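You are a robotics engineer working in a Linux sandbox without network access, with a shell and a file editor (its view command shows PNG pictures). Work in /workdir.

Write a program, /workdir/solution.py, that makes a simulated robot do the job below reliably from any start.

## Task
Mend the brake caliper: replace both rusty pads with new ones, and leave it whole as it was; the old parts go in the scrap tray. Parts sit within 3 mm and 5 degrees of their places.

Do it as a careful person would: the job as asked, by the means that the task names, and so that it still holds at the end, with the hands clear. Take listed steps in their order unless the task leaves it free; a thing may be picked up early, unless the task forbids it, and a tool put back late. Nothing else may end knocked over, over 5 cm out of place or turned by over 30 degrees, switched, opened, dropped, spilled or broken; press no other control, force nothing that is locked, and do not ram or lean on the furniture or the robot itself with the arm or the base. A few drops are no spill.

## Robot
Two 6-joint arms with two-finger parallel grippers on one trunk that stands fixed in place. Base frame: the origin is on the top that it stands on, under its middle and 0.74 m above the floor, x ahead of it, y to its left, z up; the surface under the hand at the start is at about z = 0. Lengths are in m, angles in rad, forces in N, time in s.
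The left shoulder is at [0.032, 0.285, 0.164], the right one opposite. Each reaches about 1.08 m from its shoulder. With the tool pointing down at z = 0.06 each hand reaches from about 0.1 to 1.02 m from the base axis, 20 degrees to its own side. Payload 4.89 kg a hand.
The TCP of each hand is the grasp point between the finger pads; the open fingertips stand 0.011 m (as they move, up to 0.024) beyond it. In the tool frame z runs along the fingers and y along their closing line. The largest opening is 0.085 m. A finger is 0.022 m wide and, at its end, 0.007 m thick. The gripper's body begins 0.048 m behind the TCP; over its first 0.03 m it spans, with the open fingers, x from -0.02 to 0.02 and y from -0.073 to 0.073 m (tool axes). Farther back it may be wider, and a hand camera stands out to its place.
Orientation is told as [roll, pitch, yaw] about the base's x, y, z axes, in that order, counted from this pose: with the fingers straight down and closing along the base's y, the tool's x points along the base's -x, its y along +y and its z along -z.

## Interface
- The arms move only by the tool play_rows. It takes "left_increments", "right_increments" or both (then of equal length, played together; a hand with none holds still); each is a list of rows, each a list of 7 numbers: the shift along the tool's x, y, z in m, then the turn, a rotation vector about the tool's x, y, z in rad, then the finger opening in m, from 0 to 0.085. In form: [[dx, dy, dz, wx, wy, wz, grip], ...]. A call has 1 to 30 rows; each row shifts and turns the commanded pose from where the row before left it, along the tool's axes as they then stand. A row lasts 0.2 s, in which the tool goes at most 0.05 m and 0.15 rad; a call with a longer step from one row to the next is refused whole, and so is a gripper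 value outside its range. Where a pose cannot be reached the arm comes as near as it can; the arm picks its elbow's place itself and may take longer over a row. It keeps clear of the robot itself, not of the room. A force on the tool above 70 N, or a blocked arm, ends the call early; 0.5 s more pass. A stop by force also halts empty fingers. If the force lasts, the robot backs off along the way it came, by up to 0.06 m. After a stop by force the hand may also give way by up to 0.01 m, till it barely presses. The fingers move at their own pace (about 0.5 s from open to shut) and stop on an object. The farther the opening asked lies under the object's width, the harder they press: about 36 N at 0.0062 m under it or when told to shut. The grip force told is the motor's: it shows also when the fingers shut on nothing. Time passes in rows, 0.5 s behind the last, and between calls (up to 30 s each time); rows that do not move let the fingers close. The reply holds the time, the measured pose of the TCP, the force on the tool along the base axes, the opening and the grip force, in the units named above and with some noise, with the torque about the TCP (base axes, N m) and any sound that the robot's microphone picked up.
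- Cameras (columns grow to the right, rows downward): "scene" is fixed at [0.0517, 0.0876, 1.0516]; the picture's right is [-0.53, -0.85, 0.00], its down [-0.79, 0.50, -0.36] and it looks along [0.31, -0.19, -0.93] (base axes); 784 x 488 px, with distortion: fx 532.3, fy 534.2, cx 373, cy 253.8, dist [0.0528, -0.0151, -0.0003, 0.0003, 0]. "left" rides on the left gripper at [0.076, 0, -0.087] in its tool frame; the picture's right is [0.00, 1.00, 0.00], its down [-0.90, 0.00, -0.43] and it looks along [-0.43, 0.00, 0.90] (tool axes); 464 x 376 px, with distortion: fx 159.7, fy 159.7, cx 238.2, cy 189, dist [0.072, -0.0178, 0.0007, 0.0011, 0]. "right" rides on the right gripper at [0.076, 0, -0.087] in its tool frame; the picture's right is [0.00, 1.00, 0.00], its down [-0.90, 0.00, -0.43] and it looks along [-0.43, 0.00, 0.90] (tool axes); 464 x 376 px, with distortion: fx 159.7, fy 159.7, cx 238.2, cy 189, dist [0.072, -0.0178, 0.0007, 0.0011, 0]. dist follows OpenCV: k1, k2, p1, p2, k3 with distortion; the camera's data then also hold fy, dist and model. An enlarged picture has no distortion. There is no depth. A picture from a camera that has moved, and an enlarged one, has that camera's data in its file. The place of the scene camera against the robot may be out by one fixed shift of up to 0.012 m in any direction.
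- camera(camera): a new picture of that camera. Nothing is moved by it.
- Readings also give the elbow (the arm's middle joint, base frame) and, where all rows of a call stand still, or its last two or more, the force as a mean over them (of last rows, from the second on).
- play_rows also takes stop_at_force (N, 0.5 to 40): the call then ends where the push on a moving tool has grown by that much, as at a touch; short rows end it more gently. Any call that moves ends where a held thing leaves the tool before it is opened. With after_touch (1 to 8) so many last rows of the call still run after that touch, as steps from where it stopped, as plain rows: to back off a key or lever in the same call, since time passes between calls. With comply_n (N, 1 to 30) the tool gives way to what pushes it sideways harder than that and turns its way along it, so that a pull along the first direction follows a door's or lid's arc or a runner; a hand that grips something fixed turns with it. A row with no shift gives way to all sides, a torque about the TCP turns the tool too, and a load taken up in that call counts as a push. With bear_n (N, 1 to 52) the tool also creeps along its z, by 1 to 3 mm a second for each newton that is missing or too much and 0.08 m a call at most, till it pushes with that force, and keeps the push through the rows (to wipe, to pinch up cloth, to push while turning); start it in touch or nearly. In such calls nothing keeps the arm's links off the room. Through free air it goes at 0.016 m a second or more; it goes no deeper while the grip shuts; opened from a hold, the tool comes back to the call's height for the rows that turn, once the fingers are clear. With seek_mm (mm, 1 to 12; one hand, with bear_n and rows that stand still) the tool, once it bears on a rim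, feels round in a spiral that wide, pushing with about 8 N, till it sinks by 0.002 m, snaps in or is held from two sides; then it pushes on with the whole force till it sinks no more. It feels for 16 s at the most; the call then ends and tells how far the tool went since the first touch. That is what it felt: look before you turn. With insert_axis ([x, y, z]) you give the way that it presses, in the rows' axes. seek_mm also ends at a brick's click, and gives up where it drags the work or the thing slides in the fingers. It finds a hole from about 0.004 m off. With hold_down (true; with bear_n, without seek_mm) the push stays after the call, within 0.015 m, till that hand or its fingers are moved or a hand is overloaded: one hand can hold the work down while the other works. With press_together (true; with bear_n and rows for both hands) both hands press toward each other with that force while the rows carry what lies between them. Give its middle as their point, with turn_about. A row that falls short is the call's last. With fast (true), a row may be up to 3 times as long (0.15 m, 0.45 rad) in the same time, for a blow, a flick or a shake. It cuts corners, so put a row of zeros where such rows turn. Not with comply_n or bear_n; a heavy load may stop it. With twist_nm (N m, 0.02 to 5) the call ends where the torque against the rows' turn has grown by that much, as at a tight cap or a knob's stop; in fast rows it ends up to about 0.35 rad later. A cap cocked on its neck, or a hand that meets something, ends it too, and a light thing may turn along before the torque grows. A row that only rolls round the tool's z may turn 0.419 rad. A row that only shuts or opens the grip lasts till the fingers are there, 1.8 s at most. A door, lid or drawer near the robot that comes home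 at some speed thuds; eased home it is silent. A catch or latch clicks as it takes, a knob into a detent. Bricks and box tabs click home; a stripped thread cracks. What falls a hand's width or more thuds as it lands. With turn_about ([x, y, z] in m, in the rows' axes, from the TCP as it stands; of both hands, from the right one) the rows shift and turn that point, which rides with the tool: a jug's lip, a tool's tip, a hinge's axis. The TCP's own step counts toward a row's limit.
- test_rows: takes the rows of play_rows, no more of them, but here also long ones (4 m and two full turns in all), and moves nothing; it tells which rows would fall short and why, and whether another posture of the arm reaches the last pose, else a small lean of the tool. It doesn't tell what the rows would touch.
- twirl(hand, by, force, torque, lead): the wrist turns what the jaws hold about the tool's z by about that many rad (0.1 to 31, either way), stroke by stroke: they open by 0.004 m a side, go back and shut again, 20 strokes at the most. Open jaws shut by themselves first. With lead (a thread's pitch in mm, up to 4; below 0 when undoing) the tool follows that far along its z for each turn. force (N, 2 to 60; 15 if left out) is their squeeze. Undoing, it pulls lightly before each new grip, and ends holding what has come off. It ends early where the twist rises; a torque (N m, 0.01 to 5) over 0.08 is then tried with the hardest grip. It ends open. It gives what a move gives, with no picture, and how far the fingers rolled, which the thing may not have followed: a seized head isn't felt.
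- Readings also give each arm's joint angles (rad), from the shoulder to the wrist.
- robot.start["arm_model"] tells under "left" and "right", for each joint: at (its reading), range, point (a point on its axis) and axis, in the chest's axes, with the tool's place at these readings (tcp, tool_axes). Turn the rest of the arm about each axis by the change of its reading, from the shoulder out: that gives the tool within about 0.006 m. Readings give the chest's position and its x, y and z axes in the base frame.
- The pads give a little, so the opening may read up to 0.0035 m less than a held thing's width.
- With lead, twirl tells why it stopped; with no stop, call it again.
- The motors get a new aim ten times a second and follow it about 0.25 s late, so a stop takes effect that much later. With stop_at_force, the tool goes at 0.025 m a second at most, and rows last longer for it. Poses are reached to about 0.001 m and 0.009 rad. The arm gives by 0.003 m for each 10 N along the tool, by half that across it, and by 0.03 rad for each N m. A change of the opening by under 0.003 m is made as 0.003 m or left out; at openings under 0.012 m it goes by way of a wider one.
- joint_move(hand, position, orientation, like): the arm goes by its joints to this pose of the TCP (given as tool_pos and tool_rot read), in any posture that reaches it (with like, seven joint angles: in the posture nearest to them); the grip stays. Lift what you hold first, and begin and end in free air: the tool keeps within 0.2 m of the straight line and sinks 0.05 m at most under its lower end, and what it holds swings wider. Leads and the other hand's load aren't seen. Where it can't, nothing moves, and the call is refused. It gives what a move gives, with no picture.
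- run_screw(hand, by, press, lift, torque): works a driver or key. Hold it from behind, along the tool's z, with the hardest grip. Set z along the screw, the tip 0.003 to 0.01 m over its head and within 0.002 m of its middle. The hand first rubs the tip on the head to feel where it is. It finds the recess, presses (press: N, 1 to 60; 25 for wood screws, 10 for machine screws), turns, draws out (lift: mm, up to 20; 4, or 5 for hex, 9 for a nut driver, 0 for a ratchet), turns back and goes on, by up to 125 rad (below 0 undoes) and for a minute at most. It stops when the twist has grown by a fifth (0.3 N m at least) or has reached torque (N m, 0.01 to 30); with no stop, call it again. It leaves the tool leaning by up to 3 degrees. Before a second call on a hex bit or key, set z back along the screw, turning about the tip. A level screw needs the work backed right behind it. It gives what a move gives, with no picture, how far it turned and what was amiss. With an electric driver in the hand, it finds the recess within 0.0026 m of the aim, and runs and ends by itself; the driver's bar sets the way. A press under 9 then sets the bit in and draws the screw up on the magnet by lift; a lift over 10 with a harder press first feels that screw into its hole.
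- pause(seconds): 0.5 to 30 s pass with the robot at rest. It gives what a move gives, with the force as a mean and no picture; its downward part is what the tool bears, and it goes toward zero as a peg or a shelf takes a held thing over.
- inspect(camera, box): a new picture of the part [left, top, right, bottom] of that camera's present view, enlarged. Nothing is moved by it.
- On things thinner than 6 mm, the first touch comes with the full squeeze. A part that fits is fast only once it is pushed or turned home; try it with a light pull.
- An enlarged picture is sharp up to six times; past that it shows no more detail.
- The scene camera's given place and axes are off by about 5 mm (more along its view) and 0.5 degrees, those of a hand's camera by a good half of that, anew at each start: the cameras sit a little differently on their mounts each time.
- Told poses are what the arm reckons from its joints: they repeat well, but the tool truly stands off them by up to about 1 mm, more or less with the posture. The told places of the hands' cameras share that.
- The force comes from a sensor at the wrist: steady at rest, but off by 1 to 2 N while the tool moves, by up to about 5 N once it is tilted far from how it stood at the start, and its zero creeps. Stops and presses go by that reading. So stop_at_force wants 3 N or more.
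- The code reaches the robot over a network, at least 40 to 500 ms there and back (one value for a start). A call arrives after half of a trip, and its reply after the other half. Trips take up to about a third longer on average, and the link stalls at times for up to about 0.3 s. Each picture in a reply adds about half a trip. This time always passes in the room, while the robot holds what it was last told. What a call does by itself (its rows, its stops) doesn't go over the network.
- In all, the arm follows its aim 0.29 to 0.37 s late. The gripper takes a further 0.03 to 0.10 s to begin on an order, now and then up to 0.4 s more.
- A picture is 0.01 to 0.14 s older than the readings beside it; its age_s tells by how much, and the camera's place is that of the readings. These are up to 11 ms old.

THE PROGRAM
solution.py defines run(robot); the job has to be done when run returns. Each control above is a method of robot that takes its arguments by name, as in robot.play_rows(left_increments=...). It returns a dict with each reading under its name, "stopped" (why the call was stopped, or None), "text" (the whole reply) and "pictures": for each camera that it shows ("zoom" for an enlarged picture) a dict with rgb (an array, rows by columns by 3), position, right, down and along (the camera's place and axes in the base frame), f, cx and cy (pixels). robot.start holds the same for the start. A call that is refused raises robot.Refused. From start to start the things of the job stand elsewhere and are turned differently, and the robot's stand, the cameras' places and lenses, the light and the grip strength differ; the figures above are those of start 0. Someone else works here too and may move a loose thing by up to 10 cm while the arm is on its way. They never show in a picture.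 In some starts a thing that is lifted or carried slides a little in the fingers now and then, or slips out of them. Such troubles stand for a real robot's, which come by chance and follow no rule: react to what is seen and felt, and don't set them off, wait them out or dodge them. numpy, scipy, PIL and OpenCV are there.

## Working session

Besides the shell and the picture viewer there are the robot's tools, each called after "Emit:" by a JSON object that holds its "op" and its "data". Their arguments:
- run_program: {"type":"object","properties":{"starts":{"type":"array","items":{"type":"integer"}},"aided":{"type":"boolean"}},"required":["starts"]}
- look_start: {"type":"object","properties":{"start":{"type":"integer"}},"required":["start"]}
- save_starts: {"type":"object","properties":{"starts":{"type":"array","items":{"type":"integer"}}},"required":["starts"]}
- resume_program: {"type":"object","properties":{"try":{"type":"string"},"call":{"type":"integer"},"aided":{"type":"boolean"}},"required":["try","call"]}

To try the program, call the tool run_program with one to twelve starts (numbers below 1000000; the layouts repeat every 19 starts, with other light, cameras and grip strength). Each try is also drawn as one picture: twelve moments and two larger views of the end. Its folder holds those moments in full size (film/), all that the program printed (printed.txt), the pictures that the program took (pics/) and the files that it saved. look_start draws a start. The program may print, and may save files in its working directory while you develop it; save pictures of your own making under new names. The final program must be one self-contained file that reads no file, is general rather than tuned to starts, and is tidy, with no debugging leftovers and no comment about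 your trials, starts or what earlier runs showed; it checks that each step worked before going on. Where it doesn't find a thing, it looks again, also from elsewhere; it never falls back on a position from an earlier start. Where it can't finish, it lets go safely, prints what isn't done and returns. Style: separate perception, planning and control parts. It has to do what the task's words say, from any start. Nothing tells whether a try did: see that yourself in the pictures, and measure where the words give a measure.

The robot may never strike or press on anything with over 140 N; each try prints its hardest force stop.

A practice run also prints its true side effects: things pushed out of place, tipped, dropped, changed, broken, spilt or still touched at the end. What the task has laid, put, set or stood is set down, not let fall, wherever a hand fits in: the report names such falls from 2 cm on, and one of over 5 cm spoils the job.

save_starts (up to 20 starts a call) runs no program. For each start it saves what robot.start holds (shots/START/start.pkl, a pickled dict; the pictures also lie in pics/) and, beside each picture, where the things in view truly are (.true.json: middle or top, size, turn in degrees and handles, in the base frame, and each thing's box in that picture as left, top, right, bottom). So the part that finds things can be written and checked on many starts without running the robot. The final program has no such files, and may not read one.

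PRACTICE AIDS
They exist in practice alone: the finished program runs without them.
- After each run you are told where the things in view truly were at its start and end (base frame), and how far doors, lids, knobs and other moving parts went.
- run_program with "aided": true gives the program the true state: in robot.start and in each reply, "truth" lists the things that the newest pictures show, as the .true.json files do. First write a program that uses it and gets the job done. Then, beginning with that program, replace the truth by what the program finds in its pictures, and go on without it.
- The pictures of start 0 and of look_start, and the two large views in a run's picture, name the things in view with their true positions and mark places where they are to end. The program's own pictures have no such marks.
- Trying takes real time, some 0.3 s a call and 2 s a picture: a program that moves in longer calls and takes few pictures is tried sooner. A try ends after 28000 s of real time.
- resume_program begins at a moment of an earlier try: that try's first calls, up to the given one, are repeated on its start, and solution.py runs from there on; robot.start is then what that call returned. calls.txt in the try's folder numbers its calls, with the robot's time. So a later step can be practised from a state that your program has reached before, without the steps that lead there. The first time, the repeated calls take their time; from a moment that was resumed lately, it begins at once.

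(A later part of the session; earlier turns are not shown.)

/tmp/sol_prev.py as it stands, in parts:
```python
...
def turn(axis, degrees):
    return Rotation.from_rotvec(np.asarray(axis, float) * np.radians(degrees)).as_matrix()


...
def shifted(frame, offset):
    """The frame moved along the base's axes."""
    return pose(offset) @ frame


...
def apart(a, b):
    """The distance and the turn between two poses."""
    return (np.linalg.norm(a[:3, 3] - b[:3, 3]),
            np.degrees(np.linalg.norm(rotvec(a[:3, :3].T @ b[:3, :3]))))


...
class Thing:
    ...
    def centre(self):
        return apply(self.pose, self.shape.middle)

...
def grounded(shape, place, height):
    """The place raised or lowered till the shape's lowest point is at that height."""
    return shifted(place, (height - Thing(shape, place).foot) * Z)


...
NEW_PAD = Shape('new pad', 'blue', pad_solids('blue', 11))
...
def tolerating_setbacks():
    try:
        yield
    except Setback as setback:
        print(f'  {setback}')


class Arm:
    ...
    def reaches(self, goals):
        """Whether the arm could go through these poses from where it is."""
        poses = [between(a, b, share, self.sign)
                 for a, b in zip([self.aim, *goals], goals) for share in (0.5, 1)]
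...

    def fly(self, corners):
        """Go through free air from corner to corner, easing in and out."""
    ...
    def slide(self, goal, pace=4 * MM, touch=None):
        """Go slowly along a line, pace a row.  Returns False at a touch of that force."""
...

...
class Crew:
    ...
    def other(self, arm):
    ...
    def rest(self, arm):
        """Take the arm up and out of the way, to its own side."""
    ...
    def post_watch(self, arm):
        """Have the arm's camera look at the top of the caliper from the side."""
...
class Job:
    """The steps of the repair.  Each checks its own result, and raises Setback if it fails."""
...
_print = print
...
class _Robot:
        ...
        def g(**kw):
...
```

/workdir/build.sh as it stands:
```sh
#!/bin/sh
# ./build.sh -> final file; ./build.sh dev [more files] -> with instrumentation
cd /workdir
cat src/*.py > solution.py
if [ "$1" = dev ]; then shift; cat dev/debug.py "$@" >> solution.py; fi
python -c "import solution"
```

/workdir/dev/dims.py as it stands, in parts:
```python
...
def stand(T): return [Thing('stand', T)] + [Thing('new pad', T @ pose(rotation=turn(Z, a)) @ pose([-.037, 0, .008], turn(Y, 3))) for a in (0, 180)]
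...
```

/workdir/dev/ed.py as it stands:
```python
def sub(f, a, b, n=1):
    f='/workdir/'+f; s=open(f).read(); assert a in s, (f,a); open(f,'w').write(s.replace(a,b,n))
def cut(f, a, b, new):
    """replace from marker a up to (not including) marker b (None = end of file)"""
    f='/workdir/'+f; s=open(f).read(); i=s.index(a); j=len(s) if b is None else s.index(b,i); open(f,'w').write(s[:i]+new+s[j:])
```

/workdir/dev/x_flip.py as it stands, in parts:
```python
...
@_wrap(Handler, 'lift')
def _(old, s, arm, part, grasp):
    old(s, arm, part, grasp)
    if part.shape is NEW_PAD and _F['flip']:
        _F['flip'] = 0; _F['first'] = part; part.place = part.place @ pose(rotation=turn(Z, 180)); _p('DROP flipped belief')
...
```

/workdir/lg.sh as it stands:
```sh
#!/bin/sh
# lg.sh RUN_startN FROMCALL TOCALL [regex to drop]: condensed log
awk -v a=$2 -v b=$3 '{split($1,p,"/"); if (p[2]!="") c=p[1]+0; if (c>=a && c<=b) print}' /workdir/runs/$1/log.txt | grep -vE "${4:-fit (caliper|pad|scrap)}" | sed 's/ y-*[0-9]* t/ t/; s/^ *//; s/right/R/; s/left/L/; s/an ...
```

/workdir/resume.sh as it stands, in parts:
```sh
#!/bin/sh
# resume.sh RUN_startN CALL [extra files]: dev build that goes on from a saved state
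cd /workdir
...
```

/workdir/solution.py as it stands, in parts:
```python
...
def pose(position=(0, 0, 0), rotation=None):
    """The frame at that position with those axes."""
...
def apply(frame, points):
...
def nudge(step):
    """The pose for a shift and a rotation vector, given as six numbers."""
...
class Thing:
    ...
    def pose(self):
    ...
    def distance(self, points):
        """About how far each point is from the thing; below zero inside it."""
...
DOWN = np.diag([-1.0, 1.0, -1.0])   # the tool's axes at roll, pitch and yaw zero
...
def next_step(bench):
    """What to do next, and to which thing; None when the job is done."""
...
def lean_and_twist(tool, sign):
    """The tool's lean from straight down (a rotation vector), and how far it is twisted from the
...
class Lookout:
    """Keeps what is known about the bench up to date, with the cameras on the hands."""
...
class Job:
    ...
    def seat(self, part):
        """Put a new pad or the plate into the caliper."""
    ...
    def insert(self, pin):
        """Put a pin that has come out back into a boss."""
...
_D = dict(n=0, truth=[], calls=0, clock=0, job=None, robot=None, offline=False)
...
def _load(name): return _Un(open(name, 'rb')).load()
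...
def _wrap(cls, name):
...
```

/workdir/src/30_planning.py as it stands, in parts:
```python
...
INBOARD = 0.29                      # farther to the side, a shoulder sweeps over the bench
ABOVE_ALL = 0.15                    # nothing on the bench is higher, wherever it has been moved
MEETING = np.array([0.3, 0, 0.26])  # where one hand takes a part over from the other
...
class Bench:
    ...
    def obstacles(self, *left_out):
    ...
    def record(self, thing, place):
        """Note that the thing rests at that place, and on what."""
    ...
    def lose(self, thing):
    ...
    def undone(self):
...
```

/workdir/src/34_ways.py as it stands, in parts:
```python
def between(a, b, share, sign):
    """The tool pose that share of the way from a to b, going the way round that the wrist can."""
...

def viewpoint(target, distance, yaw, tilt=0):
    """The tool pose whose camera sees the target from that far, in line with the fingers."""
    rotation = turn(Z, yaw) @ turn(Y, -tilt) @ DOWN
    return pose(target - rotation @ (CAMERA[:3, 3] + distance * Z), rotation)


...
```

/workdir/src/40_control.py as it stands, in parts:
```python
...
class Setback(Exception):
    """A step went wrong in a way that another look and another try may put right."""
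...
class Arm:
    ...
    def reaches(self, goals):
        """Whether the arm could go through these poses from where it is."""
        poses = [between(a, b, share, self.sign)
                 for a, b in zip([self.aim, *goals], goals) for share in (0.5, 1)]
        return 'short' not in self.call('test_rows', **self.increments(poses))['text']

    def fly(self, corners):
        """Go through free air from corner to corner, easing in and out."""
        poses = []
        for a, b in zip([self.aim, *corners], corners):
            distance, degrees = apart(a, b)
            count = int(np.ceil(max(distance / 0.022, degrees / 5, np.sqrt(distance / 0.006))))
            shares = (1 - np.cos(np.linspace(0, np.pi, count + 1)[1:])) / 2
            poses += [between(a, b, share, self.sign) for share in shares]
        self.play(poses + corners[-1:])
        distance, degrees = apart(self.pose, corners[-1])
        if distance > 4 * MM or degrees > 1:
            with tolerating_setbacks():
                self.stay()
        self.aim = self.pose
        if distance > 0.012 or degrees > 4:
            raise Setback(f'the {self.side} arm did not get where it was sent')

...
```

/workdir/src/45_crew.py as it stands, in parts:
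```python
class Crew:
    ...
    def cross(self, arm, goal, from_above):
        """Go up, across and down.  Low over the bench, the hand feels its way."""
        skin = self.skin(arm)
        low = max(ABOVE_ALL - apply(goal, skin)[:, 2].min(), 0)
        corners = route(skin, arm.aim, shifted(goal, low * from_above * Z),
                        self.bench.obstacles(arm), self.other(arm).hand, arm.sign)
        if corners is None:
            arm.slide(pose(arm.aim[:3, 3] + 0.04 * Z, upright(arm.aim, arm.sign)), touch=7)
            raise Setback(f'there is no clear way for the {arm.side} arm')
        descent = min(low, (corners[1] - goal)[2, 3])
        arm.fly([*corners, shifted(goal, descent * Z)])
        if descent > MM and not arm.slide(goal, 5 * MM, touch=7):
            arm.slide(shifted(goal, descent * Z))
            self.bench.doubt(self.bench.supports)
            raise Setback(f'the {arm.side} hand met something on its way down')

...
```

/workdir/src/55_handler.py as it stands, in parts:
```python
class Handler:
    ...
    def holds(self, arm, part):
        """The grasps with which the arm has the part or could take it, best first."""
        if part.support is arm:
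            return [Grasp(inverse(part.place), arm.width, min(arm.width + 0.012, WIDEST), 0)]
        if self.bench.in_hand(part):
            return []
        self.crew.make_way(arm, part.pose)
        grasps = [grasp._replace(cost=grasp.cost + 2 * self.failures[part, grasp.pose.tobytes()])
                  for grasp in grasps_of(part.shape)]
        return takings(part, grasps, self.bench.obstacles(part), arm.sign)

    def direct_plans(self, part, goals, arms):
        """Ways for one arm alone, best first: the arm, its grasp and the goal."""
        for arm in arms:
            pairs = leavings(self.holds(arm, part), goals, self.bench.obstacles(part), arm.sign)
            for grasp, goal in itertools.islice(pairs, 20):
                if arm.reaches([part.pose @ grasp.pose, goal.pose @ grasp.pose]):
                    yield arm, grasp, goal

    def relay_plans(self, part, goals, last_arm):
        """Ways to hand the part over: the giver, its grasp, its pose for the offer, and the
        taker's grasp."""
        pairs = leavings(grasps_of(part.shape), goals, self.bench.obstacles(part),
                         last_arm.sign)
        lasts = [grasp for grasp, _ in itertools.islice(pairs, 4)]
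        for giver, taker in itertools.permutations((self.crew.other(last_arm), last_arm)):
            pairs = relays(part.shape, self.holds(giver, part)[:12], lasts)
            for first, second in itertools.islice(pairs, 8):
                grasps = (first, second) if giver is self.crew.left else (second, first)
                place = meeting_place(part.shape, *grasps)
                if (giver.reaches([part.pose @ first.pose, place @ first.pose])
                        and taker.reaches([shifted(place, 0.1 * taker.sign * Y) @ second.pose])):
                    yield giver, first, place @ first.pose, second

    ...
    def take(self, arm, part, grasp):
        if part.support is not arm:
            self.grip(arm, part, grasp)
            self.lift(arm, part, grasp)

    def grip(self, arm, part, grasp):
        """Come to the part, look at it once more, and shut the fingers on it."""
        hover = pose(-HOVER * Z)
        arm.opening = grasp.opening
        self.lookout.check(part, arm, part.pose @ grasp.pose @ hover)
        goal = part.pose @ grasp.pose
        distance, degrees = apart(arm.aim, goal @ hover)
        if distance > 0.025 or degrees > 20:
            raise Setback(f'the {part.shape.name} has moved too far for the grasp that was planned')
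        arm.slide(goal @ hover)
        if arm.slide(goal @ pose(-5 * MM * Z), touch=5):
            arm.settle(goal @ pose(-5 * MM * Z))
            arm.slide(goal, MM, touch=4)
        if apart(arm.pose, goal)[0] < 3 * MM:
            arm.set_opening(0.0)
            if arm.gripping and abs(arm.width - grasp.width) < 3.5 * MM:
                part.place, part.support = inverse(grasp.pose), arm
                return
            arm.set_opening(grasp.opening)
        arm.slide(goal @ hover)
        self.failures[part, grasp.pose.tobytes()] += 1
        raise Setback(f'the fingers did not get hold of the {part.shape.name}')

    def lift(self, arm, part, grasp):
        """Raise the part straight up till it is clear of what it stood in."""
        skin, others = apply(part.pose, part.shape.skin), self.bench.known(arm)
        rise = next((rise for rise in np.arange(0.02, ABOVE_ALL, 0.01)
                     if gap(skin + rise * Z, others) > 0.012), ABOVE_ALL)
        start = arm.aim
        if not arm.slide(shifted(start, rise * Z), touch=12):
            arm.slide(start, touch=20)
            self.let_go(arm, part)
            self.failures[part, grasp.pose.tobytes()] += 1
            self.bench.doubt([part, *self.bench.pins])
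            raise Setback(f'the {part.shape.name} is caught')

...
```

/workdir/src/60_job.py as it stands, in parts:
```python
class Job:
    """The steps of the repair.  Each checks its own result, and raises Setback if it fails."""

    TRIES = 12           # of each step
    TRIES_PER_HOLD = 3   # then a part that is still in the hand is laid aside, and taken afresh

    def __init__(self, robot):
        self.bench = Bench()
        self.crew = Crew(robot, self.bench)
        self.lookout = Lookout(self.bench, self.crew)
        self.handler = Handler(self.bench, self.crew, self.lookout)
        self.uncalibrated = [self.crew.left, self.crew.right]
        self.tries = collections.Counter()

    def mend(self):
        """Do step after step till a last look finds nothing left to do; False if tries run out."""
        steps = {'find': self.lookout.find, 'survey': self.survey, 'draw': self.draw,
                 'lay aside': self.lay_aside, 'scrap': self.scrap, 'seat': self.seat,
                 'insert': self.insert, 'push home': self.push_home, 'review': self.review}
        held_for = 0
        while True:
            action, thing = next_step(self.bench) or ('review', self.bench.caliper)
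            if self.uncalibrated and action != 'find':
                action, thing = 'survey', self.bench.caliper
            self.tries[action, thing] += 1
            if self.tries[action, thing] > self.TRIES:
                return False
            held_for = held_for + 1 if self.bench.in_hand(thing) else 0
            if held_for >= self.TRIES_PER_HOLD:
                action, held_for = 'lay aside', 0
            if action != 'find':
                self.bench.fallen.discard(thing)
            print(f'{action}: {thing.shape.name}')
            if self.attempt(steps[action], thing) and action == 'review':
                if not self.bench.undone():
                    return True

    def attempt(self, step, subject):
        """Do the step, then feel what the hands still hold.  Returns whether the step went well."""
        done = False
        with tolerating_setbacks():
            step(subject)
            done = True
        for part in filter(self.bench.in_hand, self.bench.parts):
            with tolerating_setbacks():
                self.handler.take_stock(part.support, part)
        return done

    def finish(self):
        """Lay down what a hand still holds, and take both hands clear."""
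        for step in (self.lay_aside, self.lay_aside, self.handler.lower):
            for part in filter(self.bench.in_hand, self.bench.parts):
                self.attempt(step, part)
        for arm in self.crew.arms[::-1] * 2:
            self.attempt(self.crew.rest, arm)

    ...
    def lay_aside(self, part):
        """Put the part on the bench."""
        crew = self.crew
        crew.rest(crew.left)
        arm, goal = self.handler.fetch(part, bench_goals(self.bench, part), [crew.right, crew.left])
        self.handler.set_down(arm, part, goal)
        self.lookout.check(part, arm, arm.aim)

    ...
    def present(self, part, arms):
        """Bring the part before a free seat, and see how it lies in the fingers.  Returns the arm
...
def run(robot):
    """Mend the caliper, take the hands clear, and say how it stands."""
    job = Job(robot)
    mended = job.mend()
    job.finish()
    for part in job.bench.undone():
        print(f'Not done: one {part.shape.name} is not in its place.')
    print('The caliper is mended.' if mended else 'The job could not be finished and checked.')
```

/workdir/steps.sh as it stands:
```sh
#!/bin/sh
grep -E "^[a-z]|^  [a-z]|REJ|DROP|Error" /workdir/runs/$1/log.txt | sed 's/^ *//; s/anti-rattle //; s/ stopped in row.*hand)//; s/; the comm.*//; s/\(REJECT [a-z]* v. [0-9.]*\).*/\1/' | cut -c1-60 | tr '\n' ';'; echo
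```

```bash
cd /workdir && for s in 608 602 600 609 603 605; do echo "== $s"; ./steps.sh 041_start$s | sed 's/.*scrap: rusty pad;seat/seat/; s/the robot refused: row [0-9]* steps farther than a row can; noth/REFUSED/g; s/there is no clear way for the/NOWAY/g; s/seat: new pad/S/g' | cut -c1-900; done; ./lg.sh 041_start609 300 340 | head -60
```

```text
== 608
S;182/458s DROP flipped belief;the new pad does not go in;S;REFUSED;S;REFUSED;lay aside: new pad;S;263/632s REJECT new v2 0.43;the new pad is not where it was expected;find: new pad;S;295/718s REJECT new v2 0.43;S;336/828s DROP new pad 0.633235500206648;dropped;find: new pad;S;seat: plate;398/989s REJECT v2 0.00/0.00 [-194.2 123.3 25.4] [-1.4 -1.6 ;the plate is not where it was expected;find: plate;seat: plate;push home: pin;push home: pin;review: caliper;
== 602
S;204/481s DROP flipped belief;the right arm: the held thing left the tool;find: new pad;S;S;280/660s DROP new pad 0.2820125585039812;dropped;find: new pad;S;seat: plate;REFUSED;seat: plate;REFUSED;seat: plate;REFUSED;seat: plate;REFUSED;seat: plate;REFUSED;seat: plate;REFUSED;seat: plate;REFUSED;seat: plate;REFUSED;seat: plate;REFUSED;seat: plate;REFUSED;seat: plate;REFUSED;seat: plate;REFUSED;
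== 600
S;180/393s DROP flipped belief;REFUSED;S;the new pad does not go in;S;the new pad does not go in;lay aside: new pad;S;NOWAY left arm;S;NOWAY left arm;S;NOWAY left arm;S;NOWAY left arm;S;NOWAY left arm;S;NOWAY left arm;S;NOWAY left arm;S;NOWAY left arm;the left arm did not get where it was sent;
== 609
S;214/479s DROP flipped belief;REFUSED;S;the new pad does not go in;S;the new pad does not go in;lay aside: new pad;S;the left arm did not get where it was sent;S;the left arm did not get where it was sent;S;the robot refused: it found no way there; nothing moved;the left arm did not get where it was sent;S;the left arm did not get where it was sent;S;the robot refused: it found no way there; nothing moved;the left arm did not get where it was sent;S;the left arm did not get where it was sent;S;the left arm did not get where it was sent;S;the robot refused: it found no way there; nothing moved;the left arm did not get where it was sent;
== 603
S;178/426s DROP flipped belief;the new pad does not go in;S;the new pad does not go in;S;the new pad does not go in;lay aside: new pad;S;NOWAY left arm;S;NOWAY left arm;S;NOWAY left arm;S;NOWAY left arm;S;NOWAY left arm;S;NOWAY left arm;S;NOWAY left arm;S;NOWAY left arm;the left arm did not get where it was sent;
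== 605
S;186/451s DROP flipped belief;REFUSED;S;REFUSED;S;REFUSED;lay aside: new pad;REFUSED;S;REFUSED;S;REFUSED;lay aside: new pad;REFUSED;S;REFUSED;S;REFUSED;lay aside: new pad;REFUSED;S;REFUSED;S;REFUSED;REFUSED;REFUSED;
301/600s touch R [352.1 -62.4 221.1] F [-0.1 0 -2.3]
306/607s touch R [352.1 -57.5 221.1] F [0.2 -0.4 -2]
the new pad does not go in
308/611s R jaws 0>4.8 24N [21.8 0.9 248.8] [-0.1 0.4 89.8] F [-0.8 0.2 -3.2]
lay aside: new pad
313/630s touch R [135.8 -150.5 77.5] F [0.6 2.3 -4.4]
318/638s R jaws 85>85.2 0N [-193.9 -88.8 76.9] [-0.2 42.3 90.3] F [0.8 2.5 -2.7]
323/645s fit new v2 0.57/0.70 [-255.5 -89 13] [-126.9 -0.8 -126.9] err [-0.2 0.5 10.5] t90
seat: new pad
332/667s FLY from [174.8 -148.7 139.9] [0 0 0 55.7]
332/667s FLY via [174.8 -148.7 159.9] [0 0 0 55.7]
332/667s FLY via [104.8 -148.7 161] [0 0 0 55.7]
332/667s FLY via [104.8 -148.7 161] [0 0 0 55.7]
332/667s FLY at [136 -149 159.5] [0.2 -0.1 0 55.6]
332/667s FLY [1.2 0.3 0 1.8 2 1.6 1.2] clock: 667.0 L_tool_pos: [0.136, -0.149, 0.1595] left_tool_rot: [0.003, -0.002, 0.011]
the L arm did not get where it was sent
seat: new pad
340/686s FLY from [174.8 -148.7 139.9] [0 0 0 55.7]
340/686s FLY via [174.8 -148.7 159.9] [0 0 0 55.7]
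340/686s FLY via [104.8 -148.7 161] [0 0 0 55.7]
340/686s FLY via [104.8 -148.7 161] [0 0 0 55.7]
340/686s FLY at [135.5 -148.9 160] [0.3 0.1 0 55.6]
340/686s FLY [1.2 0.3 0 1.8 2 1.6 1.2] clock: 685.5 L_tool_pos: [0.1355, -0.1489, 0.16] left_tool_rot: [0.005, 0.002, 0.01] l
the L arm did not get where it was sent
seat: new pad
the robot refused: it found no way there; nothing moved
```

```bash
cd /workdir && ./lg.sh 041_start600 270 310 | head -24; echo; ./lg.sh 041_start603 318 350 | head -12; echo;  ./lg.sh 041_start608 240 300 | head -30; echo; ./lg.sh 041_start602 282 356 'fit (caliper|pad|scrap)|touch'| head -30; ls runs/041_start600/state* runs/041_start603/state* runs/041_start609/state* runs/041_start602/state* | sed 's/.*start//; s/state_//; s/.pkl//' | tr '\n' ' '
```

```text
272/518s touch R [351.3 -11.9 216.4] F [0.2 0.2 -1.9]
277/525s touch R [352.2 -5.7 216.6] F [0.6 -0.3 -2.4]
the new pad does not go in
279/528s R jaws 0>4.9 39N [20.9 -0.1 244.8] [0.3 -0.2 90.2] F [-0.1 0 -2.5]
lay aside: new pad
284/547s touch R [153.2 129.6 76.7] F [0.1 1.3 -1.6]
285/549s R jaws 85>85.3 0N [-176.9 138.8 76.5] [-0.1 42.4 89.7] F [0.7 1.3 0.1]
289/554s fit new v2 0.58/0.72 [-239 139.2 13.6] [127.1 -0.4 127.1] err [0.2 0.8 11.1] t90
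seat: new pad
there is no clear way for the L arm
seat: new pad
there is no clear way for the L arm
seat: new pad
there is no clear way for the L arm
seat: new pad
there is no clear way for the L arm
seat: new pad
there is no clear way for the L arm
seat: new pad
there is no clear way for the L arm
seat: new pad
there is no clear way for the L arm
seat: new pad
there is no clear way for the L arm

321/663s touch R [402.1 42.3 216] F [1.3 -0.4 -1.9]
the new pad does not go in
323/667s R jaws 0>4.8 19N [22.1 -1 244] [0.2 0.2 90] F [1.2 -0.1 -3.4]
lay aside: new pad
328/688s touch R [173.7 128.6 73.6] F [1.5 1.7 -1.7]
331/692s R jaws 85>85.1 0N [-206.8 87.7 72.5] [0.3 42.2 89.9] F [1.8 1.1 0]
335/698s fit new v2 0.56/0.68 [-266.1 89.1 13.5] [-127.3 0 -127.3] err [-0.4 1.4 11] t90
seat: new pad
there is no clear way for the L arm
seat: new pad
there is no clear way for the L arm
seat: new pad

243/589s touch R [348.2 -203.8 66.6] F [1.6 0 -4]
246/594s R jaws 85>85.1 0N [19 -192.7 65] [-32.9 -38.1 77.9] F [1.4 -0.1 -2.3]
251/602s fit new v2 0.51/0.77 [84.3 -199.2 2.5] [-125.9 2.9 125.9] err [-1 0.3 -11] t90
seat: new pad
255/613s test R row 2: joint 6 at its end 
263/632s REJECT new v2 0.43/0.66 [85.8 -200.4 2.8] [-124.6 1.7 125.5] err [0.5 -0.3 -10.4] t90
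the new pad is not where it was expected
find: new pad
273/657s fit new v3 0.85/0.79 [84.6 -200.4 4.7] [-1.9 -91.4 -2.4] err [-0.7 -0.8 1.1] t90
seat: new pad
283/689s fit new v2 0.78/0.72 [85.8 -200.2 3.7] [-2 -91.4 -2.5] err [0.5 -0.4 0.1] t90
289/701s L jaws 0>76.0 28N [55.5 -198.8 16.7] [0.9 -1.2 -3] F [-0.8 0.3 5.7]
295/718s REJECT new v2 0.43/0.43 [-29.8 37.4 225.7] [35.7 -34.9 84.8] err [0.3 0.1 1] t44
295/718s fit new v2 0.43/0.43 [-29.8 37.4 225.7] [35.7 -34.9 84.8] err [0.3 0.1 1] t44

282/664s R jaws 0>0.0 23N [-7.1 -169.9 241.8] [-0.5 -1.6 73.5] F [0.7 -0.5 -0.2]
find: new pad
291/683s fit new v3 0.93/0.93 [-60.2 -155.9 20.1] [-25.8 88.7 43.9] err [0.5 -0.5 0.2] t90
seat: new pad
295/694s test R row 2: joint 6 at its end 
297/694s test R row 2: joint 6 at its end 
299/694s test R row 2: joint 6 at its end 
301/694s test R row 2: joint 6 at its end 
303/694s test R row 2: joint 6 at its end 
305/694s test R row 2: joint 6 at its end 
307/694s test R row 2: joint 6 at its end 
309/694s test R row 2: joint 6 at its end 
318/721s fit new v2 0.87/0.81 [-61.3 -155.6 20.4] [-25.7 88.7 43.9] err [-0.5 -0.2 0.5] t90
325/734s R jaws 0>75.9 29N [-37.7 -136.5 29.8] [9.3 8.1 44.3] F [0.7 -0.7 -0.6]
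331/754s fit new v2 0.85/0.85 [-29.6 22.8 231.2] [-34.7 35.1 85.1] err [0.1 0.5 0] t45
338/769s L jaws 0>5.1 27N [-28.9 86 294.7] [-44.9 0.4 -0.1] F [0.9 0.4 -1.4]
339/770s R jaws 85>85.3 0N [-29.5 36.5 259.5] [45.5 0.4 89.9] F [-0.6 -0.5 0.7]
347/791s fit new v2 0.92/0.98 [21 -1.1 154.4] [-0.4 -0.2 -179.6] err [0.5 0.5 0.4] t0
356/821s L jaws 17>16.7 0N [23.9 -0.9 139.3] [-0.2 -0.1 89.9] F [0.2 0.3 1]
600/000 600/004 600/007 600/010 600/031 600/061 600/091 600/114 600/142 600/168 600/181 600/230 600/279 600/289 600/290 600/291 600/292 600/293 600/294 600/295 600/296 600/297 600/299 600/301 602/000 602/004 602/007 602/010 602/031 602/062 602/075 602/108 602/133 602/163 602/189 602/206 602/215 602/265 602/282 602/291 602/359 602/360 602/361 603/000 603/004 603/007 603/010 603/031 603/058 603/091 603/116 603/140 603/163 603/225 603/274 603/323 603/335 603/336 603/337 603/338 603/339 603/340 603/341 603/342 603/343 603/344 603/346 609/000 609/004 609/007 609/010 609/031 609/058 609/088 609/113 609/126 609/151 609/179 609/201 609/215 609/262 609/308 609/323 609/332 609/340 609/347 609/355 609/362 609/370 609/378 609/385 609/387 
```

```bash
cd /workdir && cat > dev/fake.py <<'E'
# kinematic stand-in for the robot: perfect motion, no looks
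import numpy as np, solution as S, traceback
from solution import *
P=S._print
S._D['offline']=True
class Fake:
    class Refused(Exception): pass
    def bind(s, job): s.job=job; s.log=[]
    def test_rows(s, **k): return {'text':'ok'}
    def play_rows(s, **k):
        side='left' if 'left_increments' in k else 'right'; arm=getattr(s.job.crew,side); t=arm.aim
        for i,r in enumerate(k[side+'_increments']):
            r=np.array(r)
            if np.linalg.norm(r[:3])>.05 or np.linalg.norm(r[3:6])>.15: raise s.Refused('row too long')
            t=t@nudge(r[:6]); s.log.append((side,t))
        w=r[6]
        if w==0: w=getattr(arm,'will',0)
        return {'stopped':None, side+'_tool_pos':t[:3,3], side+'_tool_rot':Rotation.from_matrix(t[:3,:3]@DOWN).as_euler('xyz'), side+'_gripper_width':w, side+'_contact_force':[0,0,0]}
fake=Fake(); S._D['robot']=fake
S._p=lambda *a: None
def load(f):
    job,_=S._load(f); S._D['job']=job; fake.bind(job); return job
Lookout.view=lambda s,a,p: None
Lookout.follow_support=lambda *a: None
Lookout.follow_part=lambda *a: None
S.align=lambda *a: None
@S._wrap(Handler,'grip')
def _(old,s,arm,part,grasp):
    arm.will=grasp.width; fake.grips=getattr(fake,'grips',[])+[(arm.side,part.pose@grasp.pose,grasp)]; return old(s,arm,part,grasp)
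E
cat > /tmp/t2.py <<'E'
import sys; sys.path.insert(0,'dev')
from fake import *
old=S.route
def route(skin,start,goal,obs,other,sign):
    r=old(skin,start,goal,obs,other,sign)
    P('route',sign,(start[:3,3]*1e3).round(),(goal[:3,3]*1e3).round(),lean_and_twist(goal,sign).round(), r is not None, [(o.shape.name,round(o.distance(apply(goal,skin)).min()*1e3)) for o in obs if o.distance(apply(goal,skin)).min()<0.02])
    return r
S.route=route
for f in ('600/state_289','603/state_335'):
    job=load(f'runs/041_start{f}.pkl'); a,t=next_step(job.bench); P(a,t.centre)
    try: job.seat(t)
    except Setback as s: P(s)
E
python /tmp/t2.py
```

```text
seat [0.13715524 0.12978138 0.01913156]
route 1 [600. 290. 380.] [396. 131. 327.] [-54.  25.   0. -60.] False []
there is no clear way for the left arm
seat [0.16061297 0.13040371 0.01898645]
route 1 [600. 290. 380.] [446. 182. 327.] [-54.  25.   0. -60.] False []
there is no clear way for the left arm
```

```bash
cd /workdir && cat > dev/x_cross.py <<'E'
def _main(robot):
    job = Job(robot); _D['job'] = job; crew = job.crew
    for arm in crew.arms: crew.rest(arm)
    out = []
    for arm in crew.arms:
        s = arm.sign
        for yaw in ((0, -90) if s > 0 else (0,)):
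            R = turn(Z, yaw * s) @ DOWN; line = []
            for y in (0.1, 0, -0.07, -0.14, -0.22, -0.3, -0.38):
                with tolerating_setbacks(): arm.fly([pose((0.33, y * s, 0.3), R)])
                with tolerating_setbacks(): arm.fly([pose((0.3, y * s, 0.19), R)])
                ok = arm.reaches([pose((0.09, y * s, 0.19), R)])
                with tolerating_setbacks(): arm.slide(pose((0.09, y * s, 0.19), R), 0.008, touch=7)
                line.append(f'{y}:{arm.pose[0, 3]:.3f}{"" if ok else "!"}')
                with tolerating_setbacks(): arm.slide(pose((0.3, y * s, 0.19), R), 0.015)
            out.append(f'{arm.side} {yaw} ' + ' '.join(line))
        arm.role = 'work'; arm.aim = arm.pose; arm.fly([shifted(arm.aim, 0.2 * Z)]); crew.rest(arm)
    _print('\n'.join(out))
E
./build.sh dev dev/x_cross.py
```

```text
(no output)
```

Emit:
{"op": "run_program", "data": {"starts": [603], "aided": true}}

```text
start 603: the program crashed; ended at 250 s after 80 calls; force stops 0; side effects: none; picture: runs/042_start603/film.png
truly, at the start (base frame, m): new blue pad middle [0.381, -0.176, 0.054], turned -85.0 degrees; new blue pad middle [0.323, -0.181, 0.054], turned 95.0 degrees; anti-rattle plate middle [0.38, 0.04, 0.123], turned -90.0 degrees; retaining pin middle [0.374, 0.066, 0.119], turned -90.0 degrees; retaining pin middle [0.374, 0.014, 0.119], turned -90.0 degrees; rusty pad middle [0.403, 0.04, 0.096], turned -90.0 degrees; rusty pad middle [0.357, 0.04, 0.096], turned 90.0 degrees; scrap tray inside top [0.365, 0.295, 0.004], turned -90.0 degrees; leaflet middle [0.614, -0.029, 0.133], turned -80.0 degrees; pad stand middle [0.352, -0.178, 0.017], turned -85.0 degrees; scrap tray middle [0.365, 0.295, 0.014], turned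 -90.0 degrees; four-piston caliper middle [0.38, 0.04, 0.065], turned -90.0 degrees
truly, at the end (base frame, m): new blue pad middle [0.381, -0.176, 0.054], turned -85.0 degrees; new blue pad middle [0.323, -0.181, 0.054], turned 95.0 degrees; anti-rattle plate middle [0.38, 0.04, 0.123], turned -90.0 degrees; retaining pin middle [0.374, 0.066, 0.119], turned -90.0 degrees; retaining pin middle [0.374, 0.014, 0.119], turned -90.0 degrees; rusty pad middle [0.403, 0.04, 0.096], turned -90.0 degrees; rusty pad middle [0.357, 0.04, 0.096], turned 90.0 degrees; scrap tray inside top [0.365, 0.295, 0.004], turned -90.0 degrees; pad stand middle [0.352, -0.178, 0.017], turned -85.0 degrees; leaflet middle [0.614, -0.029, 0.133], turned -80.0 degrees; four-piston caliper middle [0.38, 0.04, 0.065], turned -90.0 degrees
Traceback (most recent call last):
  File "solution.py", line 2145, in run
    try: _main(_Robot(robot))
         ~~~~~^^^^^^^^^^^^^^^
  File "solution.py", line 2176, in _main
    arm.role = 'work'; arm.aim = arm.pose; arm.fly([shifted(arm.aim, 0.2 * Z)]); crew.rest(arm)
                                           ~~~~~~~^^^^^^^^^^^^^^^^^^^^^^^^^^^^^
  File "solution.py", line 2102, in <lambda>
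    old = getattr(cls, name); setattr(cls, name, lambda *a, **k: new(old, *a, **k))
                                                                 ~~~^^^^^^^^^^^^^^
  File "solution.py", line 2156, in _
    try: old(s, corners)
         ~~~^^^^^^^^^^^^
  File "solution.py", line 1254, in fly
    raise Setback(f'the {self.side} arm did not get where it was sent')
<run_path>.Setback: the left arm did not get where it was sent
```

```bash
cd /workdir && cut -c1-150 runs/042_start603/log.txt | grep -v via | head -30
```

```text
  20/68s test left row 2: the arm would meet the other arm; short by 0.037 m an
  24/84s FLY from [300 -140 190] [0 0 0 55]
  24/84s FLY at [366.8 -220.2 299.7] [0 0.1 0 55]
  24/84s FLY [0.9 0.5 0 1.1 1.6 1.6 0.9] clock: 83.8 left_tool_pos: [0.3668, -0.2202, 0.2997] left_tool_rot: [0.0, 0.002, 0.0] left_contact_force: [-0
  the left arm did not get where it was sent
  26/86s test left row 2: the arm would meet the other arm; short by 0.1 m and 
  the robot refused: it found no way there; nothing moved
  29/98s FLY from [300 -220 190] [0 0 0 55]
  29/98s FLY at [426.1 -289.6 285.7] [0 0.1 0 55]
  29/98s FLY [0.9 0.8 0 0.6 1.4 1.6 0.9] clock: 98.2 left_tool_pos: [0.4261, -0.2896, 0.2857] left_tool_rot: [0.0, 0.002, 0.0] left_contact_force: [-0
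  the left arm did not get where it was sent
  31/102s test left row 1: the arm would meet the other arm; short by 0.026 m an
  35/113s FLY from [300 -300 190] [0 0 0 55]
  35/113s FLY at [447 -345.4 254] [0 -0.2 0 55]
  35/113s FLY [0.9 1.1 0 0 1.2 1.6 0.9] clock: 113.2 left_tool_pos: [0.447, -0.3454, 0.254] left_tool_rot: [0.0, -0.004, 0.0] left_contact_force: [-0.
  the left arm did not get where it was sent
  37/116s test left row 1: the arm would meet the other arm; short by 0.031 m an
  41/132s FLY from [300 -380 190] [0 0 0 55]
  41/132s FLY at [451.2 100.4 299.2] [-0.3 0.1 0 -35.2]
  41/132s FLY [0.4 0 0 1.7 1.7 1.6 -1.2] clock: 131.5 left_tool_pos: [0.4512, 0.1004, 0.2992] left_tool_rot: [-0.002, -0.005, -1.574] left_contact_for
  the left arm did not get where it was sent
  63/210s test left row 1: the arm would meet the other arm; short by 0.01 m and
  67/222s FLY from [300 -220 190] [0 0 0 -35]
  67/222s FLY at [440.9 -286.7 282] [-0.1 -0.1 0 -35.1]
  67/222s FLY [0.9 0.8 0 0.6 1.4 1.6 -0.7] clock: 222.2 left_tool_pos: [0.4409, -0.2867, 0.282] left_tool_rot: [0.001, -0.002, -1.572] left_contact_fo
  the left arm did not get where it was sent
  69/225s test left row 1: the arm would meet the other arm; short by 0.025 m an
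  73/237s FLY from [300 -300 190] [0 0 0 -35]
  73/237s FLY at [446.2 -346.1 253.5] [-0.1 -0.1 0 -35.1]
  73/237s FLY [0.9 1.1 0 0 1.2 1.6 -0.6] clock: 236.6 left_tool_pos: [0.4462, -0.3461, 0.2535] left_tool_rot: [0.001, -0.002, -1.572] left_contact_for
```

```bash
cd /workdir && PYTHONPATH=dev:$PYTHONPATH python - <<'E'
from ed import *
# rows are counted along the way that the wrist really goes
sub('src/34_ways.py', '''def viewpoint(target''', '''def extent(a, b, sign):
    """The length and the turn of that way, reckoned from the part of it that turns most."""
    poses = [between(a, b, share, sign) for share in np.linspace(0, 1, 7)]
    return 6 * np.max([apart(*pair) for pair in zip(poses, poses[1:])], axis=0)


def viewpoint(target''')
sub('src/34_ways.py', "        distance, degrees = apart(a, b)\n", "        distance, degrees = extent(a, b, sign)\n")
sub('src/40_control.py', "            distance, degrees = apart(a, b)\n", "            distance, degrees = extent(a, b, self.sign)\n")
sub('src/40_control.py', '''        """Whether the arm could go through these poses from where it is."""
''', '''        """Whether the arm could come down from above to one of these poses after the other."""
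        goals = [shifted(goal, rise * Z) for goal in goals
                 for rise in (max(ABOVE_ALL + 0.025 - goal[2, 3], 0), 0)]
''')
# failures count against the grasp and the arm
sub('src/55_handler.py', '''        grasps = [grasp._replace(cost=grasp.cost + 2 * self.failures[part, grasp.pose.tobytes()])
''', '''        grasps = [grasp._replace(cost=grasp.cost + self.failures[part, grasp.pose.tobytes()] ** 2)
''')
sub('src/55_handler.py', '''    def direct_plans(self''', '''    def ranked(self, arms, part):
        """The arms in their order, but last one that has failed to take the part again and again."""
        return sorted(arms, key=lambda arm: self.failures[part, arm] // 3)

    def direct_plans(self''')
sub('src/55_handler.py', "        for arm in arms:\n            pairs", "        for arm in self.ranked(arms, part):\n            pairs")
sub('src/55_handler.py', '''        for giver, taker in itertools.permutations((self.crew.other(last_arm), last_arm)):
''', '''        givers = sorted((self.crew.other(last_arm), last_arm),
                        key=lambda arm: arm.sign * part.centre[1] < -ACROSS)
        for giver, taker in itertools.permutations(self.ranked(givers, part)):
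''')
sub('src/55_handler.py', '''        if part.support is not arm:
            self.grip(arm, part, grasp)
            self.lift(arm, part, grasp)
''', '''        """Grip and lift the part.  A setback counts against the arm and against the grasp."""
        if part.support is arm:
            return
        try:
            self.grip(arm, part, grasp)
            self.lift(arm, part)
        except Setback:
            self.failures.update([(part, arm), (part, grasp.pose.tobytes())])
            raise
''')
sub('src/55_handler.py', "        self.failures[part, grasp.pose.tobytes()] += 1\n        raise Setback(f'the fingers", "        raise Setback(f'the fingers")
sub('src/55_handler.py', "            self.failures[part, grasp.pose.tobytes()] += 1\n", "")
sub('src/55_handler.py', "def lift(self, arm, part, grasp):", "def lift(self, arm, part):")
sub('src/30_planning.py', "ABOVE_ALL = 0.15 ", "ACROSS = 0.11                       # farther past the middle, an arm comes near the other\nABOVE_ALL = 0.15 ")
sub('src/60_job.py', '''        crew = self.crew
        if part.support is not crew.left:
            crew.post_watch(crew.left)
        arm, seat = self.present(part, [crew.right, crew.left])
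''', '''        arm, seat = self.present(part, [self.crew.right, self.crew.left])
''')
sub('src/60_job.py', '''    TRIES = 12           # of each step
    TRIES_PER_HOLD = 3   # then a part that is still in the hand is laid aside, and taken afresh
''', '''    TRIES = 12     # of each step
    PATIENCE = 3   # after so many setbacks in a row, a step is begun afresh
''')
sub('src/60_job.py', "        held_for = 0\n", "        setbacks = 0\n")
cut('src/60_job.py', "            held_for = held_for + 1", "            if action != 'find':", "")
cut('src/60_job.py', "            if self.attempt(steps[action], thing) and action", "    def attempt(", '''            setbacks = 0 if self.attempt(steps[action], thing) else setbacks + 1
            if action == 'review' and not setbacks and not self.bench.undone():
                return True
            if setbacks and setbacks % self.PATIENCE == 0:
                self.begin_afresh(thing)

''')
sub('src/60_job.py', '''    def finish(self):''', '''    def begin_afresh(self, thing):
        """Clear the hands; a thing that lies on the bench is then to be looked for anew."""
        self.clear_hands()
        if thing.support is None:
            self.bench.lose(thing)

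    def clear_hands(self):''')
sub('src/60_job.py', "    job.finish()", "    job.clear_hands()")
sub('resume.sh', "job.finish()", "job.clear_hands()")
sub('dev/x_flip.py', "def _(old, s, arm, part, grasp):\n    old(s, arm, part, grasp)", "def _(old, s, arm, part):\n    old(s, arm, part)")
E
awk 'length>100{print FILENAME": "FNR}' src/*.py; ./build.sh dev dev/x_flip.py; sed -n 1,62p src/60_job.py
cat > dev/plan_sweep.py <<'E'
import sys,time; sys.path.insert(0,'dev')
from fake import *
import collections
S.print=lambda *a: msgs.append(' '.join(map(str,a)).strip())
S._save=lambda *a: None; fake.start={'pictures':{}}
rng=np.random.default_rng(int(sys.argv[1])); t0=time.time(); res=collections.Counter()
while time.time()-t0<float(sys.argv[2]):
    f=rng.choice(['600/state_168','603/state_163','609/state_179','602/state_189']); job=load(f'runs/041_start{f}.pkl'); b=job.bench
    pad=b.new_pads[0]
    place=grounded(NEW_PAD,pose((rng.uniform(.1,b.caliper.pose[0,3]+.1),rng.uniform(-.4,.2),0),turn(Z,rng.uniform(0,360))@turn(Y,rng.choice([-90,90])))@pose(-NEW_PAD.middle),0)
    if min(o.distance(apply(place,NEW_PAD.skin)).min() for o in b.obstacles(pad))<0.002: continue
    b.record(pad,place); msgs=[]; fake.grips=[]; t1=time.time()
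    for k in range(6):
        if job.attempt(job.seat,pad): break
        if pad in b.missing: k=9; break
    res[k]+=1
    if k: P(f[:3],(apply(place,NEW_PAD.middle)*1e3).round(),'cal',(b.caliper.centre[:2]*1e3).round(),'stand',(b.stand.centre[:2]*1e3).round(),k,list(dict.fromkeys(m[:40] for m in msgs)),''.join(g[0][0] for g in fake.grips))
P(res)
E
python dev/plan_sweep.py 0 400
```

```text
src/55_handler.py: 37
class Job:
    """The steps of the repair.  Each checks its own result, and raises Setback if it fails."""

    TRIES = 12     # of each step
    PATIENCE = 3   # after so many setbacks in a row, a step is begun afresh

    def __init__(self, robot):
        self.bench = Bench()
        self.crew = Crew(robot, self.bench)
        self.lookout = Lookout(self.bench, self.crew)
        self.handler = Handler(self.bench, self.crew, self.lookout)
        self.uncalibrated = [self.crew.left, self.crew.right]
        self.tries = collections.Counter()

    def mend(self):
        """Do step after step till a last look finds nothing left to do; False if tries run out."""
        steps = {'find': self.lookout.find, 'survey': self.survey, 'draw': self.draw,
                 'lay aside': self.lay_aside, 'scrap': self.scrap, 'seat': self.seat,
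                 'insert': self.insert, 'push home': self.push_home, 'review': self.review}
        setbacks = 0
        while True:
            action, thing = next_step(self.bench) or ('review', self.bench.caliper)
            if self.uncalibrated and action != 'find':
                action, thing = 'survey', self.bench.caliper
            self.tries[action, thing] += 1
            if self.tries[action, thing] > self.TRIES:
                return False
            if action != 'find':
                self.bench.fallen.discard(thing)
            print(f'{action}: {thing.shape.name}')
            setbacks = 0 if self.attempt(steps[action], thing) else setbacks + 1
            if action == 'review' and not setbacks and not self.bench.undone():
                return True
            if setbacks and setbacks % self.PATIENCE == 0:
                self.begin_afresh(thing)

    def attempt(self, step, subject):
        """Do the step, then feel what the hands still hold.  Returns whether the step went well."""
        done = False
        with tolerating_setbacks():
            step(subject)
            done = True
        for part in filter(self.bench.in_hand, self.bench.parts):
            with tolerating_setbacks():
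                self.handler.take_stock(part.support, part)
        return done

    def begin_afresh(self, thing):
        """Clear the hands; a thing that lies on the bench is then to be looked for anew."""
        self.clear_hands()
        if thing.support is None:
            self.bench.lose(thing)

    def clear_hands(self):
        """Lay down what a hand still holds, and take both hands clear."""
        for step in (self.lay_aside, self.lay_aside, self.handler.lower):
            for part in filter(self.bench.in_hand, self.bench.parts):
                self.attempt(step, part)
        for arm in self.crew.arms[::-1] * 2:
            self.attempt(self.crew.rest, arm)

    def survey(self, _):
602 [ 189. -375.    8.] cal [330. -60.] stand [ 283. -284.] 1 ['there is no clear way for the left arm'] rllr
603 [147.   2.   8.] cal [381.  40.] stand [ 353. -179.] 1 ['dropped'] lr
600 [195. -48.   8.] cal [330. -10.] stand [ 321. -251.] 9 ['no hand can take the new pad to its plac'] 
602 [125. -79.   8.] cal [330. -60.] stand [ 283. -284.] 9 ['no hand can take the new pad to its plac'] 
602 [197.   8.   8.] cal [330. -60.] stand [ 283. -284.] 9 ['no hand can take the new pad to its plac'] 
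602 [198. -93.   8.] cal [330. -60.] stand [ 283. -284.] 9 ['no hand can take the new pad to its plac'] 
603 [242.  17.   8.] cal [381.  40.] stand [ 353. -179.] 9 ['no hand can take the new pad to its plac'] 
602 [178. -72.   8.] cal [330. -60.] stand [ 283. -284.] 9 ['no hand can take the new pad to its plac'] 
602 [201. -14.   8.] cal [330. -60.] stand [ 283. -284.] 9 ['no hand can take the new pad to its plac'] 
602 [118. -70.   8.] cal [330. -60.] stand [ 283. -284.] 5 ['there is no clear way for the left arm'] l
609 [148. -33.   8.] cal [330. -61.] stand [ 277. -320.] 9 ['no hand can take the new pad to its plac'] 
602 [142. 167.   8.] cal [330. -60.] stand [ 283. -284.] 2 ['there is no clear way for the right arm'] rrlr
602 [134. -60.   8.] cal [330. -60.] stand [ 283. -284.] 9 ['no hand can take the new pad to its plac'] 
603 [ 105. -193.    8.] cal [381.  40.] stand [ 353. -179.] 1 ['there is no clear way for the right arm'] r
602 [174. -87.   8.] cal [330. -60.] stand [ 283. -284.] 9 ['no hand can take the new pad to its plac'] 
602 [ 190. -105.    8.] cal [330. -60.] stand [ 283. -284.] 9 ['no hand can take the new pad to its plac'] 
603 [ 173. -388.    8.] cal [381.  40.] stand [ 353. -179.] 9 ['no hand can take the new pad to its plac'] 
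Counter({0: 222, 9: 12, 1: 3, 5: 1, 2: 1})
```

```bash
cd /workdir && PYTHONPATH=dev:$PYTHONPATH python - <<'E'
from ed import *
sub('src/55_handler.py', '"""The arms in their order, but last one that has failed to take the part again and again."""', '"""The arms in their order; one that keeps failing to take the part comes last."""')
E
./build.sh dev dev/x_flip.py
```

```text
(no output)
```

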